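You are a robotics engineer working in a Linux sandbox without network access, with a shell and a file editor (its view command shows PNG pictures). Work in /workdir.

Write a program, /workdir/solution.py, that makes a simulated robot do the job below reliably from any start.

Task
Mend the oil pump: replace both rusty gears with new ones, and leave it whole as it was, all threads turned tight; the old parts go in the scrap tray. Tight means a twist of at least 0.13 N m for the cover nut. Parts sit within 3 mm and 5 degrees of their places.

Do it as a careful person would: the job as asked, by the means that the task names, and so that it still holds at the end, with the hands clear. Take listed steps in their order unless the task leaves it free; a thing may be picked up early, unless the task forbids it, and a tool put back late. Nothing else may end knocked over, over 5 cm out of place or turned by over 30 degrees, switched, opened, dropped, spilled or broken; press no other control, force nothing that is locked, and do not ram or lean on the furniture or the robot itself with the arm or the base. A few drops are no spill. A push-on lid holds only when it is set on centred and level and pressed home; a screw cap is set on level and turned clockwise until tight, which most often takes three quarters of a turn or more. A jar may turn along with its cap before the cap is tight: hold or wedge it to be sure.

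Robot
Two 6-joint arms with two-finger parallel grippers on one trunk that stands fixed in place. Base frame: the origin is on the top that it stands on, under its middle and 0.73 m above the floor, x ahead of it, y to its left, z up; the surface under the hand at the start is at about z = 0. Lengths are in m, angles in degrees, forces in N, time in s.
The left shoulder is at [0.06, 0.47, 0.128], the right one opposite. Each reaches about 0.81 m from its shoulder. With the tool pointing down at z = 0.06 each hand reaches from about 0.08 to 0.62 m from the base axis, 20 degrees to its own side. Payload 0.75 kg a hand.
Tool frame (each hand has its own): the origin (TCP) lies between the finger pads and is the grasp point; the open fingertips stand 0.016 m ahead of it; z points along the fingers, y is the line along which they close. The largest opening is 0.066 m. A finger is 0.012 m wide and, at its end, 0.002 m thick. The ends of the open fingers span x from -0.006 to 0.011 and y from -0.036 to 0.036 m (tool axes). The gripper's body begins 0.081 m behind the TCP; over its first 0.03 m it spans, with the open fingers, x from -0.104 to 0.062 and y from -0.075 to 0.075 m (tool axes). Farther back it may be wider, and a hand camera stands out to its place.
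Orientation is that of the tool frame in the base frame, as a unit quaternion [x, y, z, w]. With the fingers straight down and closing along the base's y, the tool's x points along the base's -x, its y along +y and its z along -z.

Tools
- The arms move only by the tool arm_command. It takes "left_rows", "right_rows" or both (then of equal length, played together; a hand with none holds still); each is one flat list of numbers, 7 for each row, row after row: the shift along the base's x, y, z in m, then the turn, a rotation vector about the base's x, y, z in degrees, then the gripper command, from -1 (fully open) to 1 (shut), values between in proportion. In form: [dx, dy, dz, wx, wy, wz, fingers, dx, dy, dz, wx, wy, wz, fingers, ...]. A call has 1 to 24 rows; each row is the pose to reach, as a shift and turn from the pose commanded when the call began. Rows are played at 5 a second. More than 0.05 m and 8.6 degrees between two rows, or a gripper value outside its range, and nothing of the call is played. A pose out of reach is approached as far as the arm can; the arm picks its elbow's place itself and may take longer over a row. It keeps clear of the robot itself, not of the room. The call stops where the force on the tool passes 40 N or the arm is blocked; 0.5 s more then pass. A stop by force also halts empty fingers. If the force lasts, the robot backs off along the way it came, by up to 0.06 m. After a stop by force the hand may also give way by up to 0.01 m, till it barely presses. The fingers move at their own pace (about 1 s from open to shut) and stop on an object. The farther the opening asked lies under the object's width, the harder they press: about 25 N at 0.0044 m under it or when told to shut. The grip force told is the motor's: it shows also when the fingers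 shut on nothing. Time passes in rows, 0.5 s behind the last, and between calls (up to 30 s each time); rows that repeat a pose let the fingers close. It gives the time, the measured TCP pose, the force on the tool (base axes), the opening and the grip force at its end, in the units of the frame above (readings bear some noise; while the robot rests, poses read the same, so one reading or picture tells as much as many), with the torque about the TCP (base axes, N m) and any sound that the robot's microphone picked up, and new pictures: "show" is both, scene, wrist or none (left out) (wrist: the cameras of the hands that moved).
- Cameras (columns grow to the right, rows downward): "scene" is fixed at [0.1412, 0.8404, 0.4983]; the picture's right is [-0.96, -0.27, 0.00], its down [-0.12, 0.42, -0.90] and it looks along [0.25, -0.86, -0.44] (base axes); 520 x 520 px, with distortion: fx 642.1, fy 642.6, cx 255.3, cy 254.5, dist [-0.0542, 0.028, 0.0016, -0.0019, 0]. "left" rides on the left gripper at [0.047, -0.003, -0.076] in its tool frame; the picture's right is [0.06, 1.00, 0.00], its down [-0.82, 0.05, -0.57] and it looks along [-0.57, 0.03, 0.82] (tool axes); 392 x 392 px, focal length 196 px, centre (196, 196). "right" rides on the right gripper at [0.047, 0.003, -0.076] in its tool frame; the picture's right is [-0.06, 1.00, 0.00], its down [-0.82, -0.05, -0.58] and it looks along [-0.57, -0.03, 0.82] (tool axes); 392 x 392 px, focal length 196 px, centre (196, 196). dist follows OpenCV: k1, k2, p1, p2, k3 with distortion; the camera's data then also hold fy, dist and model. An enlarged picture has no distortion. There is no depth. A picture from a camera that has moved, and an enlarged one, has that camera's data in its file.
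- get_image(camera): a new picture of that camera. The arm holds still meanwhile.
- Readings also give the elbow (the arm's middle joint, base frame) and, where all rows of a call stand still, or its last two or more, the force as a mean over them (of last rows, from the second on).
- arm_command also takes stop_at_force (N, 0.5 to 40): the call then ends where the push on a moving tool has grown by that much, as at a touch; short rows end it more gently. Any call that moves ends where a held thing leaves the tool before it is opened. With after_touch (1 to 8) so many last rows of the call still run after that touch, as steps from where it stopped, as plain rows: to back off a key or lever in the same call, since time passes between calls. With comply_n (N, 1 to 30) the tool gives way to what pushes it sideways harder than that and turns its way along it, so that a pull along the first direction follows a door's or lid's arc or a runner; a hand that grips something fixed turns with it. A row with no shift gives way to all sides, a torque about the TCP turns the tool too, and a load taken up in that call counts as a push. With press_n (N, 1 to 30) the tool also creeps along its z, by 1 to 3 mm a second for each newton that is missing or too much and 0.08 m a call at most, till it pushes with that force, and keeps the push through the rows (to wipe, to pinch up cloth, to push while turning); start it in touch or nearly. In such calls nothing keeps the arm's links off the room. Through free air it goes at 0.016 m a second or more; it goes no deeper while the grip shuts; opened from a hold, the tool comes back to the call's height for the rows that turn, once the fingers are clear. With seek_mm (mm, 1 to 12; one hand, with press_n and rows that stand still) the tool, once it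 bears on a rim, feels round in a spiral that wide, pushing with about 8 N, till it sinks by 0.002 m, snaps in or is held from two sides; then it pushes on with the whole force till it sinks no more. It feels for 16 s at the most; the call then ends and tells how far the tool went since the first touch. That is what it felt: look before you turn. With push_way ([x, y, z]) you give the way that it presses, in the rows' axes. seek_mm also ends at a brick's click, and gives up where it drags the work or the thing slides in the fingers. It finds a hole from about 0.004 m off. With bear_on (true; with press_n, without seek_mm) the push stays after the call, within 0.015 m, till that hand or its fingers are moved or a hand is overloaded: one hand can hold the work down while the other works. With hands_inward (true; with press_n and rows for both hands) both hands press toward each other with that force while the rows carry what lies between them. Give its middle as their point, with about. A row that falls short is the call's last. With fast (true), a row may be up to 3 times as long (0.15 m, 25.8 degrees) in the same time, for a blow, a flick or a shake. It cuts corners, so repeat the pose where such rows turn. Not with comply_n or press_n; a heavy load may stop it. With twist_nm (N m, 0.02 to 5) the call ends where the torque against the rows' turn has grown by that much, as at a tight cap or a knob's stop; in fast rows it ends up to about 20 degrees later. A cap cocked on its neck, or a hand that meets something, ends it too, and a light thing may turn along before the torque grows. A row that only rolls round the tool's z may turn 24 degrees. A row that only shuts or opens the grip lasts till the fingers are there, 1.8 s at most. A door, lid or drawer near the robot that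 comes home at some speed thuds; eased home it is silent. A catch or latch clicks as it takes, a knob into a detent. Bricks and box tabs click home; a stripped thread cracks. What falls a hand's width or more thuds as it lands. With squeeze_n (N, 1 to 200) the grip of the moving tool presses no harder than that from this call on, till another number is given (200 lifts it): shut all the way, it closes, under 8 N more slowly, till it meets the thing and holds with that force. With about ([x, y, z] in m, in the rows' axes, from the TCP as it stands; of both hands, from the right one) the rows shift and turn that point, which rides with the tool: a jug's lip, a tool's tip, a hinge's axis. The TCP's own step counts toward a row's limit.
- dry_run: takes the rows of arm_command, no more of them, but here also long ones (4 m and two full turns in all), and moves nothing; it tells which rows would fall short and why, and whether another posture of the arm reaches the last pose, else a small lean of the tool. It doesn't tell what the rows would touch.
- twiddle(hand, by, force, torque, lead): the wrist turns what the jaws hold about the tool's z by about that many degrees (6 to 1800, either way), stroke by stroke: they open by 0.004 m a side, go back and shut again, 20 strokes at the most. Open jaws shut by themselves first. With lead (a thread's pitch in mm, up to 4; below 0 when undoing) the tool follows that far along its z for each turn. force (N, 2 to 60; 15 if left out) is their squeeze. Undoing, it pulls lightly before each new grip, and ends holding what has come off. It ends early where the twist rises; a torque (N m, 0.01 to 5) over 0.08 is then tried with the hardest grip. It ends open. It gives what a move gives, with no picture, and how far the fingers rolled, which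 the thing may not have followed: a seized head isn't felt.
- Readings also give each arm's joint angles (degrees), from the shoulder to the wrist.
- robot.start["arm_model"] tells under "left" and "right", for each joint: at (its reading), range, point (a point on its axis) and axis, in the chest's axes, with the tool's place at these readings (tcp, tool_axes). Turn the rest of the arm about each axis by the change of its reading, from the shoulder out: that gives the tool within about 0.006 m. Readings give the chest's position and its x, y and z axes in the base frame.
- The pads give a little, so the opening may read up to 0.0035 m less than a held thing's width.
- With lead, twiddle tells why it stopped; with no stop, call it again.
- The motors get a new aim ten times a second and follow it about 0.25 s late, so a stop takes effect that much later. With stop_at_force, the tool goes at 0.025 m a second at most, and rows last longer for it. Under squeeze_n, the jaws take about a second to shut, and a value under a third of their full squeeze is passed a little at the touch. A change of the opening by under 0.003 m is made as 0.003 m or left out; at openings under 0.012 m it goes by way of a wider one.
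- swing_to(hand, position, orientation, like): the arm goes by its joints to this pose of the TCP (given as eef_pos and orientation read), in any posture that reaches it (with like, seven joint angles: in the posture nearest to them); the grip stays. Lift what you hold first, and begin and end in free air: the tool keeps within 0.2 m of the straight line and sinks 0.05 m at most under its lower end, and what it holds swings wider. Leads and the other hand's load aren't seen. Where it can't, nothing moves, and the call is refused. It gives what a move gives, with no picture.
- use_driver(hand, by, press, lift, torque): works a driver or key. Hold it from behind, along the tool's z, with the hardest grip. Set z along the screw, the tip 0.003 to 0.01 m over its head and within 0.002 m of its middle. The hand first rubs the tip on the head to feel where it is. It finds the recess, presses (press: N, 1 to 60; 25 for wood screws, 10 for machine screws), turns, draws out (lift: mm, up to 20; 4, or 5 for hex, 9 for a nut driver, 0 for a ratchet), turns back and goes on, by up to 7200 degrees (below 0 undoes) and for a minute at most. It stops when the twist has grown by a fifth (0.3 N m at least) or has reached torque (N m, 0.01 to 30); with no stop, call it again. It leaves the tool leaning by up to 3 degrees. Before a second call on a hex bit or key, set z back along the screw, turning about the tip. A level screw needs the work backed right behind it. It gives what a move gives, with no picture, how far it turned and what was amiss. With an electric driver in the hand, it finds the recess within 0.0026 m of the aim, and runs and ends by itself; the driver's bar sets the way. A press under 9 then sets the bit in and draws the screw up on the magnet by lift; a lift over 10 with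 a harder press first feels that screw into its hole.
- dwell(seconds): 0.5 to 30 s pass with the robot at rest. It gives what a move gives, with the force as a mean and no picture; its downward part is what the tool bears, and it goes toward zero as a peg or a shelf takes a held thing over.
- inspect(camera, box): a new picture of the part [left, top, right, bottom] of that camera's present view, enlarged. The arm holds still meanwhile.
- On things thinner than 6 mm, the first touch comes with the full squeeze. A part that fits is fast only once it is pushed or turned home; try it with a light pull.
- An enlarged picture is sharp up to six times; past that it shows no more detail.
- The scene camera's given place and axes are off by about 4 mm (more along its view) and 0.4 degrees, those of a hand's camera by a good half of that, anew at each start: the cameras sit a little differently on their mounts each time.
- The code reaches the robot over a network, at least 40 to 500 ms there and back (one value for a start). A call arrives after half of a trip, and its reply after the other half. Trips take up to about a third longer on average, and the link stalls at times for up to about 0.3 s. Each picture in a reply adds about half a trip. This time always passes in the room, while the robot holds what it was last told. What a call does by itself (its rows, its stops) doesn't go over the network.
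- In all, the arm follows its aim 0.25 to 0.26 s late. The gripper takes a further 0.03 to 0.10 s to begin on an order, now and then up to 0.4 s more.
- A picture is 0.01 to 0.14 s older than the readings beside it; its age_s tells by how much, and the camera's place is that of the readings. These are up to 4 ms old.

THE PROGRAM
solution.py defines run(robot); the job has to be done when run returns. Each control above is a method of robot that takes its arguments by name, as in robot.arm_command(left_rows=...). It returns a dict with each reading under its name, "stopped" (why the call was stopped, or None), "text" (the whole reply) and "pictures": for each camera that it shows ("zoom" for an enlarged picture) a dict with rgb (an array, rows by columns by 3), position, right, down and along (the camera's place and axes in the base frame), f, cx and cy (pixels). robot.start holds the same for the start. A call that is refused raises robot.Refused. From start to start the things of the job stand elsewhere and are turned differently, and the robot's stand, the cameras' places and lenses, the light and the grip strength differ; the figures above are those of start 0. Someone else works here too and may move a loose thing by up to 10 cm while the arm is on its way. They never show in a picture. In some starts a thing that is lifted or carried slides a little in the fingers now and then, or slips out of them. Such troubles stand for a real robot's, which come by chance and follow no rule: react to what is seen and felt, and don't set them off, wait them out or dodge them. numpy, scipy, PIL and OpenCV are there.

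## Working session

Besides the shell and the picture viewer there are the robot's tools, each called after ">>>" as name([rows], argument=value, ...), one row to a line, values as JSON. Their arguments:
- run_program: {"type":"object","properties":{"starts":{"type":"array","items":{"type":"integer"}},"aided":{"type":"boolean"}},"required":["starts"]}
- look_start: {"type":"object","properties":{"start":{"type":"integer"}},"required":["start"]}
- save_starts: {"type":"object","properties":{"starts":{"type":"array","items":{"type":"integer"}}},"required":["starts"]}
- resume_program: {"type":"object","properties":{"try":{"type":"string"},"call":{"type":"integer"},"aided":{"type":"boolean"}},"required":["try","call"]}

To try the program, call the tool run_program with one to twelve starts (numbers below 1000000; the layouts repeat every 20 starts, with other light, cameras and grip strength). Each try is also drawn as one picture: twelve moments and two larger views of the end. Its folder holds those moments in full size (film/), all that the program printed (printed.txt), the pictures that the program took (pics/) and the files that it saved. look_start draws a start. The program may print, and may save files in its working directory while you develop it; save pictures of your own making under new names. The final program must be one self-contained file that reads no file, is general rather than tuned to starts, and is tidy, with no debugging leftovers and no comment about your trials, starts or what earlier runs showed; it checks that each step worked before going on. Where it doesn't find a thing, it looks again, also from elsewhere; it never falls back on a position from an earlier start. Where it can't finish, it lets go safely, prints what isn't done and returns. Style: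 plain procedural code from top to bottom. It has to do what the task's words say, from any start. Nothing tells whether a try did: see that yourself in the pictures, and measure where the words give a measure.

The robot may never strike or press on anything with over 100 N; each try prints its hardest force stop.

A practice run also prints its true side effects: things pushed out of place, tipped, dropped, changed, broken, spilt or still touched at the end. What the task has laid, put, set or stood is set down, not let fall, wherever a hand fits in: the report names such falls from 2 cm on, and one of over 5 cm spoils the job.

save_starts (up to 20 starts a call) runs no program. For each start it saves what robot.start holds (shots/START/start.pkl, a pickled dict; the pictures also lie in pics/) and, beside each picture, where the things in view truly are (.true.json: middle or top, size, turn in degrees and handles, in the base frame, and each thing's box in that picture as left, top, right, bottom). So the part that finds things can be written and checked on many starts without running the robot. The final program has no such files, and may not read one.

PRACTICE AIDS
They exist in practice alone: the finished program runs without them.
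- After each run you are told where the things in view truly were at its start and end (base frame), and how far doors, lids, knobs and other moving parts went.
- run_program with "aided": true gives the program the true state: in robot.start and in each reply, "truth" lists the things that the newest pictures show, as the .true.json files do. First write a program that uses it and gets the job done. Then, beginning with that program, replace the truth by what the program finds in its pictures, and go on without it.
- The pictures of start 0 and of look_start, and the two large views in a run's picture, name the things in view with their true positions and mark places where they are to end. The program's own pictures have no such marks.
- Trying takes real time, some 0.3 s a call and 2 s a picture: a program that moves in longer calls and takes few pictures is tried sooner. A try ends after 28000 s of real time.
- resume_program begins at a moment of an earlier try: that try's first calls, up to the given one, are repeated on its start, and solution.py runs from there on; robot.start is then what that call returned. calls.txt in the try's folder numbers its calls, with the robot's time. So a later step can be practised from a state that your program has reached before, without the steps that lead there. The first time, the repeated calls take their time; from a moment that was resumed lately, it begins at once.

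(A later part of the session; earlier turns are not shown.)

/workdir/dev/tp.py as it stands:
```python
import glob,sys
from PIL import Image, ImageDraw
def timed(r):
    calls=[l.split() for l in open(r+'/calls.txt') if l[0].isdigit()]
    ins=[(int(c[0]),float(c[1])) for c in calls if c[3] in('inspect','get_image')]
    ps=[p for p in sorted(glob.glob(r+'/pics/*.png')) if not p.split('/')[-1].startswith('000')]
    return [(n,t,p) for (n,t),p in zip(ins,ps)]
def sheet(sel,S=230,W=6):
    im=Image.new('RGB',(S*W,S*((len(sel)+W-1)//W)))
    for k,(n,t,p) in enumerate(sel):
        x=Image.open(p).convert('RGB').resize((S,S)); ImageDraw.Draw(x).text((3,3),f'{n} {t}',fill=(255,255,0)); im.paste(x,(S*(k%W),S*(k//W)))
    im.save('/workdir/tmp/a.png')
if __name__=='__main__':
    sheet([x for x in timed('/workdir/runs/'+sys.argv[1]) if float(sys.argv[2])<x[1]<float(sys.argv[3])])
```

View /workdir/tmp/a.png

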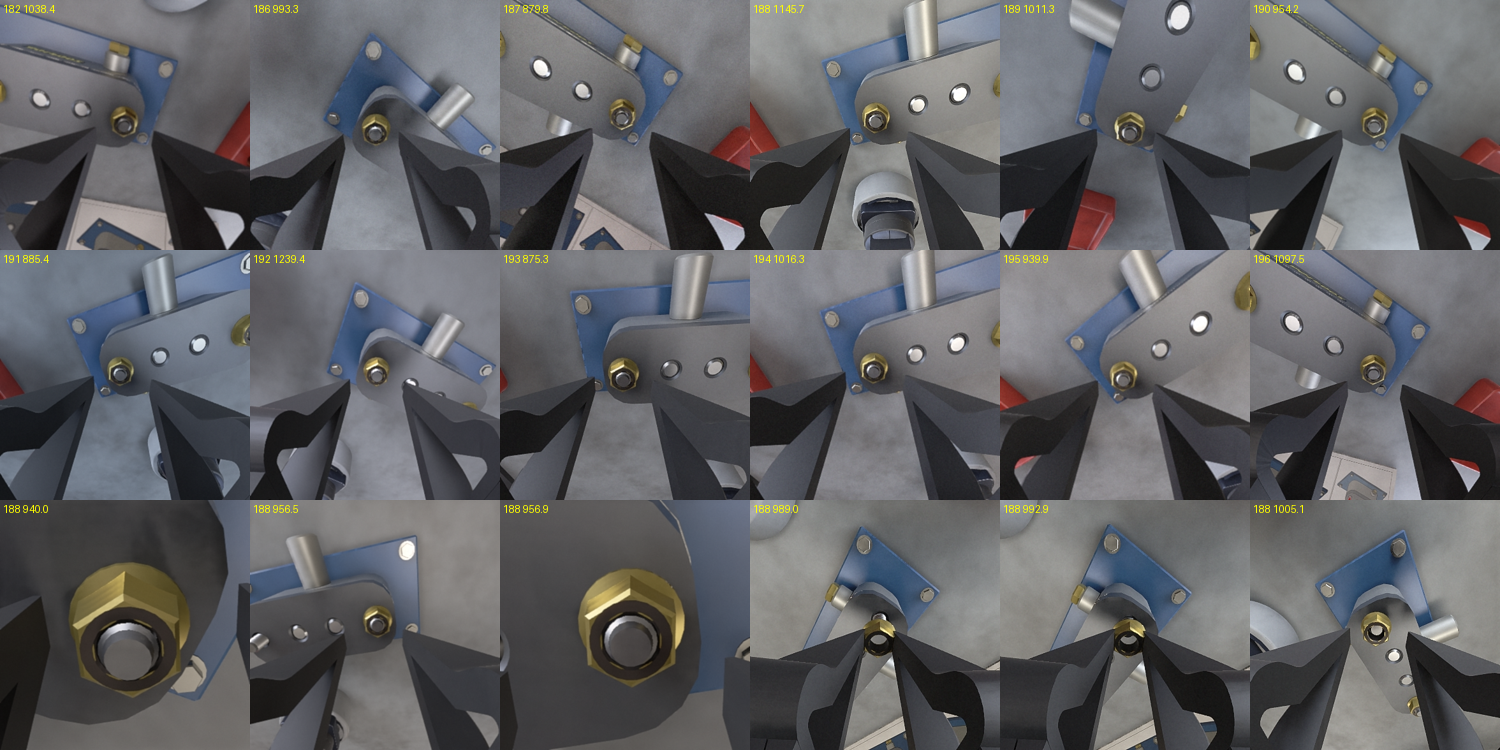

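```bash
cd /workdir && python3 - <<'P'
import sys; sys.path.insert(0,'/workdir/dev')
from tp import *
T=timed('/workdir/runs/032_start186')
pairs=[i for i in range(len(T)-1) if T[i+1][0]==T[i][0]+1]
sheet([T[pairs[-5]],T[pairs[-6]],T[pairs[-2]]],280,3)
P
cmp solution.py runs/032_start186/solution.py && cmp solution.py runs/031_start172/solution.py && echo same file; grep -nE "print\(|open\(|truth|pickle|import |TODO|debug" solution.py; echo; sed -n 460,1310p solution.py | grep -E '#|"""' | cut -c1-130
```

```text
same file
7:from contextlib import suppress
8:from itertools import product
9:from types import SimpleNamespace
11:import cv2
12:import numpy as np
13:from numpy.linalg import inv, norm
14:from scipy.spatial import ConvexHull
15:from scipy.spatial.transform import Rotation
1775:            print(f"Trying again: {trouble}.")
1831:        print("The pump is mended.")
1833:        print(f"Stopped: {trouble}. Not done: {'; '.join(step[0] for step in steps) or 'nothing'}.")

    """Pixels and unit normals of edge samples; pose is that of their frame in the camera's."""
    """For each sample its normal, and the place and weight of picture edges along it."""
    """The model's edge samples that the picture can show; solids are in the camera's frame."""
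    """By how much the picture has more edges on the samples than just beside them, from 0 to 1."""
    """Pose of a model in the camera's frame, from its edges and an expected pose.
    """
    """Squared gradients (xx, xy, yy) of light and colour, fit for scoring edge directions."""
    """The pose, among poses each moved by shifts (camera axes), that lies best on the edges."""
    """Points of a grid about the origin that reaches spans along x, y and z."""
# ---------------------------------------------------------------- the arms
# What an arm believes is a vector of errors: its base (6), its joints' zeros (6), the
# bending of its shoulder (1), and what is left over at the place where it now is (6).
    """Tool pose, and a point and the direction of each joint's axis, in the base frame."""
    """Joint angles near guess that give a pose in the base frame, or None."""
    """How far elbow and wrist stand out from the shoulder, as weighed by gravity."""
    """What the links' angles differ from the motors' angles by."""
    """Where the tool truly is, in the pump's frame."""
    """The joint readings at which the tool truly has a pose, or None."""
    """Follow the arm to a pose that its motors tell, forgetting what held only at the old place."""
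    """Call a control of the robot and take in the arm's readings."""
    """How the hand moves, as a twist about the pump's origin, with each of the arm's errors."""
    """The command that holds the joints against gravity, and against friction if they go that way."""
    """Send commanded poses (base frame) as rows and keep track of the last one."""
    """Poses that lead to a goal, as few as the limits of a row allow."""
    """Lead the joints along a path and let them rest; learn from those that went at least so far."""
    """Joint readings that take the tool along a straight line, gently at the ends, without the hand dipping."""
    """Bring a spot of the tool to where goal has it, by the joints that move most finely."""
    """Go down to goal, or till the hand lags by push; gives how far above goal it comes to rest.
    """
    """Stir the hand a little, to free a part that is caught in its guides."""
    """Ask for an opening; the next rows carry it out."""
    """Stop pressing on whatever the hand touches."""
    """A stop resets the commanded pose; tell it from where the arm hangs after a move through free air."""
    """How far the hand is rolled clockwise, as seen from above, from the middle of its range."""
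    """Set the fingers at a commanded pose, then turn about their axis, anticlockwise as seen from above."""
# ---------------------------------------------------------------- looking
    """An enlarged picture of the hand camera, with the camera's believed pose."""
    """A picture of a thing, or of a place where it may be, and of a margin round it."""
    """Find how the camera sits on the hand from where it sees the fingers."""
    """Fit a model that should stand at place, give or take doubt, and correct the arm's belief by it.
    """
    """Fit the pump in a picture; tells whether it was there."""
    """Measure a thing that should be within span of its place; tells whether it is.
    """
    """How much of what should be a nut's flange or flats has the colour of brass."""
    """The view; for a thing of the colour of brass or rust, only what has that colour."""
    """Find how the load sits in the fingers; it may have slid or swung between them."""
    """The best match on each tile of the table around centre, as (score, pose), best first."""
    """Things of a kind that are near one of the poses, away from the taken places, as (quality, pose)."""
    """Which cells of the table a picture shows as part of its largest plain patch."""
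    """For each cell, how far inside the marked cells it lies; below zero, how far outside."""
# ---------------------------------------------------------------- choosing places and ways
    """How closely the hand, at a pose, comes to things: 0 is roomy, infinite is touching."""
    """How awkward a pose is for an arm: 0 is easy, infinite is out of reach."""
    """The pose raised until the hand, and a thing held so, clear the pump."""
    """Where the hand pauses for a last look at a thing; a gear's shaft is approached along its length."""
    """What it costs to bring the hand down on a place with a thing held so."""
    """How often the hand has failed to grip a thing from about this pose."""
    """The easiest of some places for a thing held so, with its cost; earlier ones are preferred."""
    """How a thing is best taken and brought to one of places(arm), as cost, arm, the thing's pose and hold."""
    """Roomy places on the bare table within an arm's reach, the nearest to the pump first.
    """
    """Ways to lay a gear on the bare table with room to take it by its shaft, and then ways to stand it there."""
    """Whether a fallen gear is much harder to stand up from where it is than to lay somewhere else."""
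    """How shut fingertips best push a thing toward open table, as cost, arm and the poses from and to."""
    """Take the hand up, across and down to a pose, by way of open space if it would come close to things."""
    """Take a hand to a pose, with the other one out of the way."""
    """Point a hand's camera at a point from above; gives the arm, or None if none can."""
```

View /workdir/tmp/a.png

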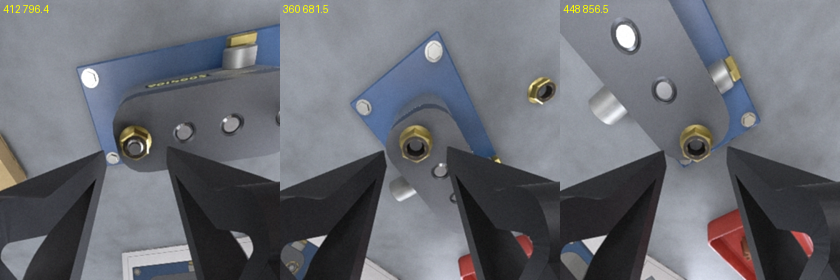

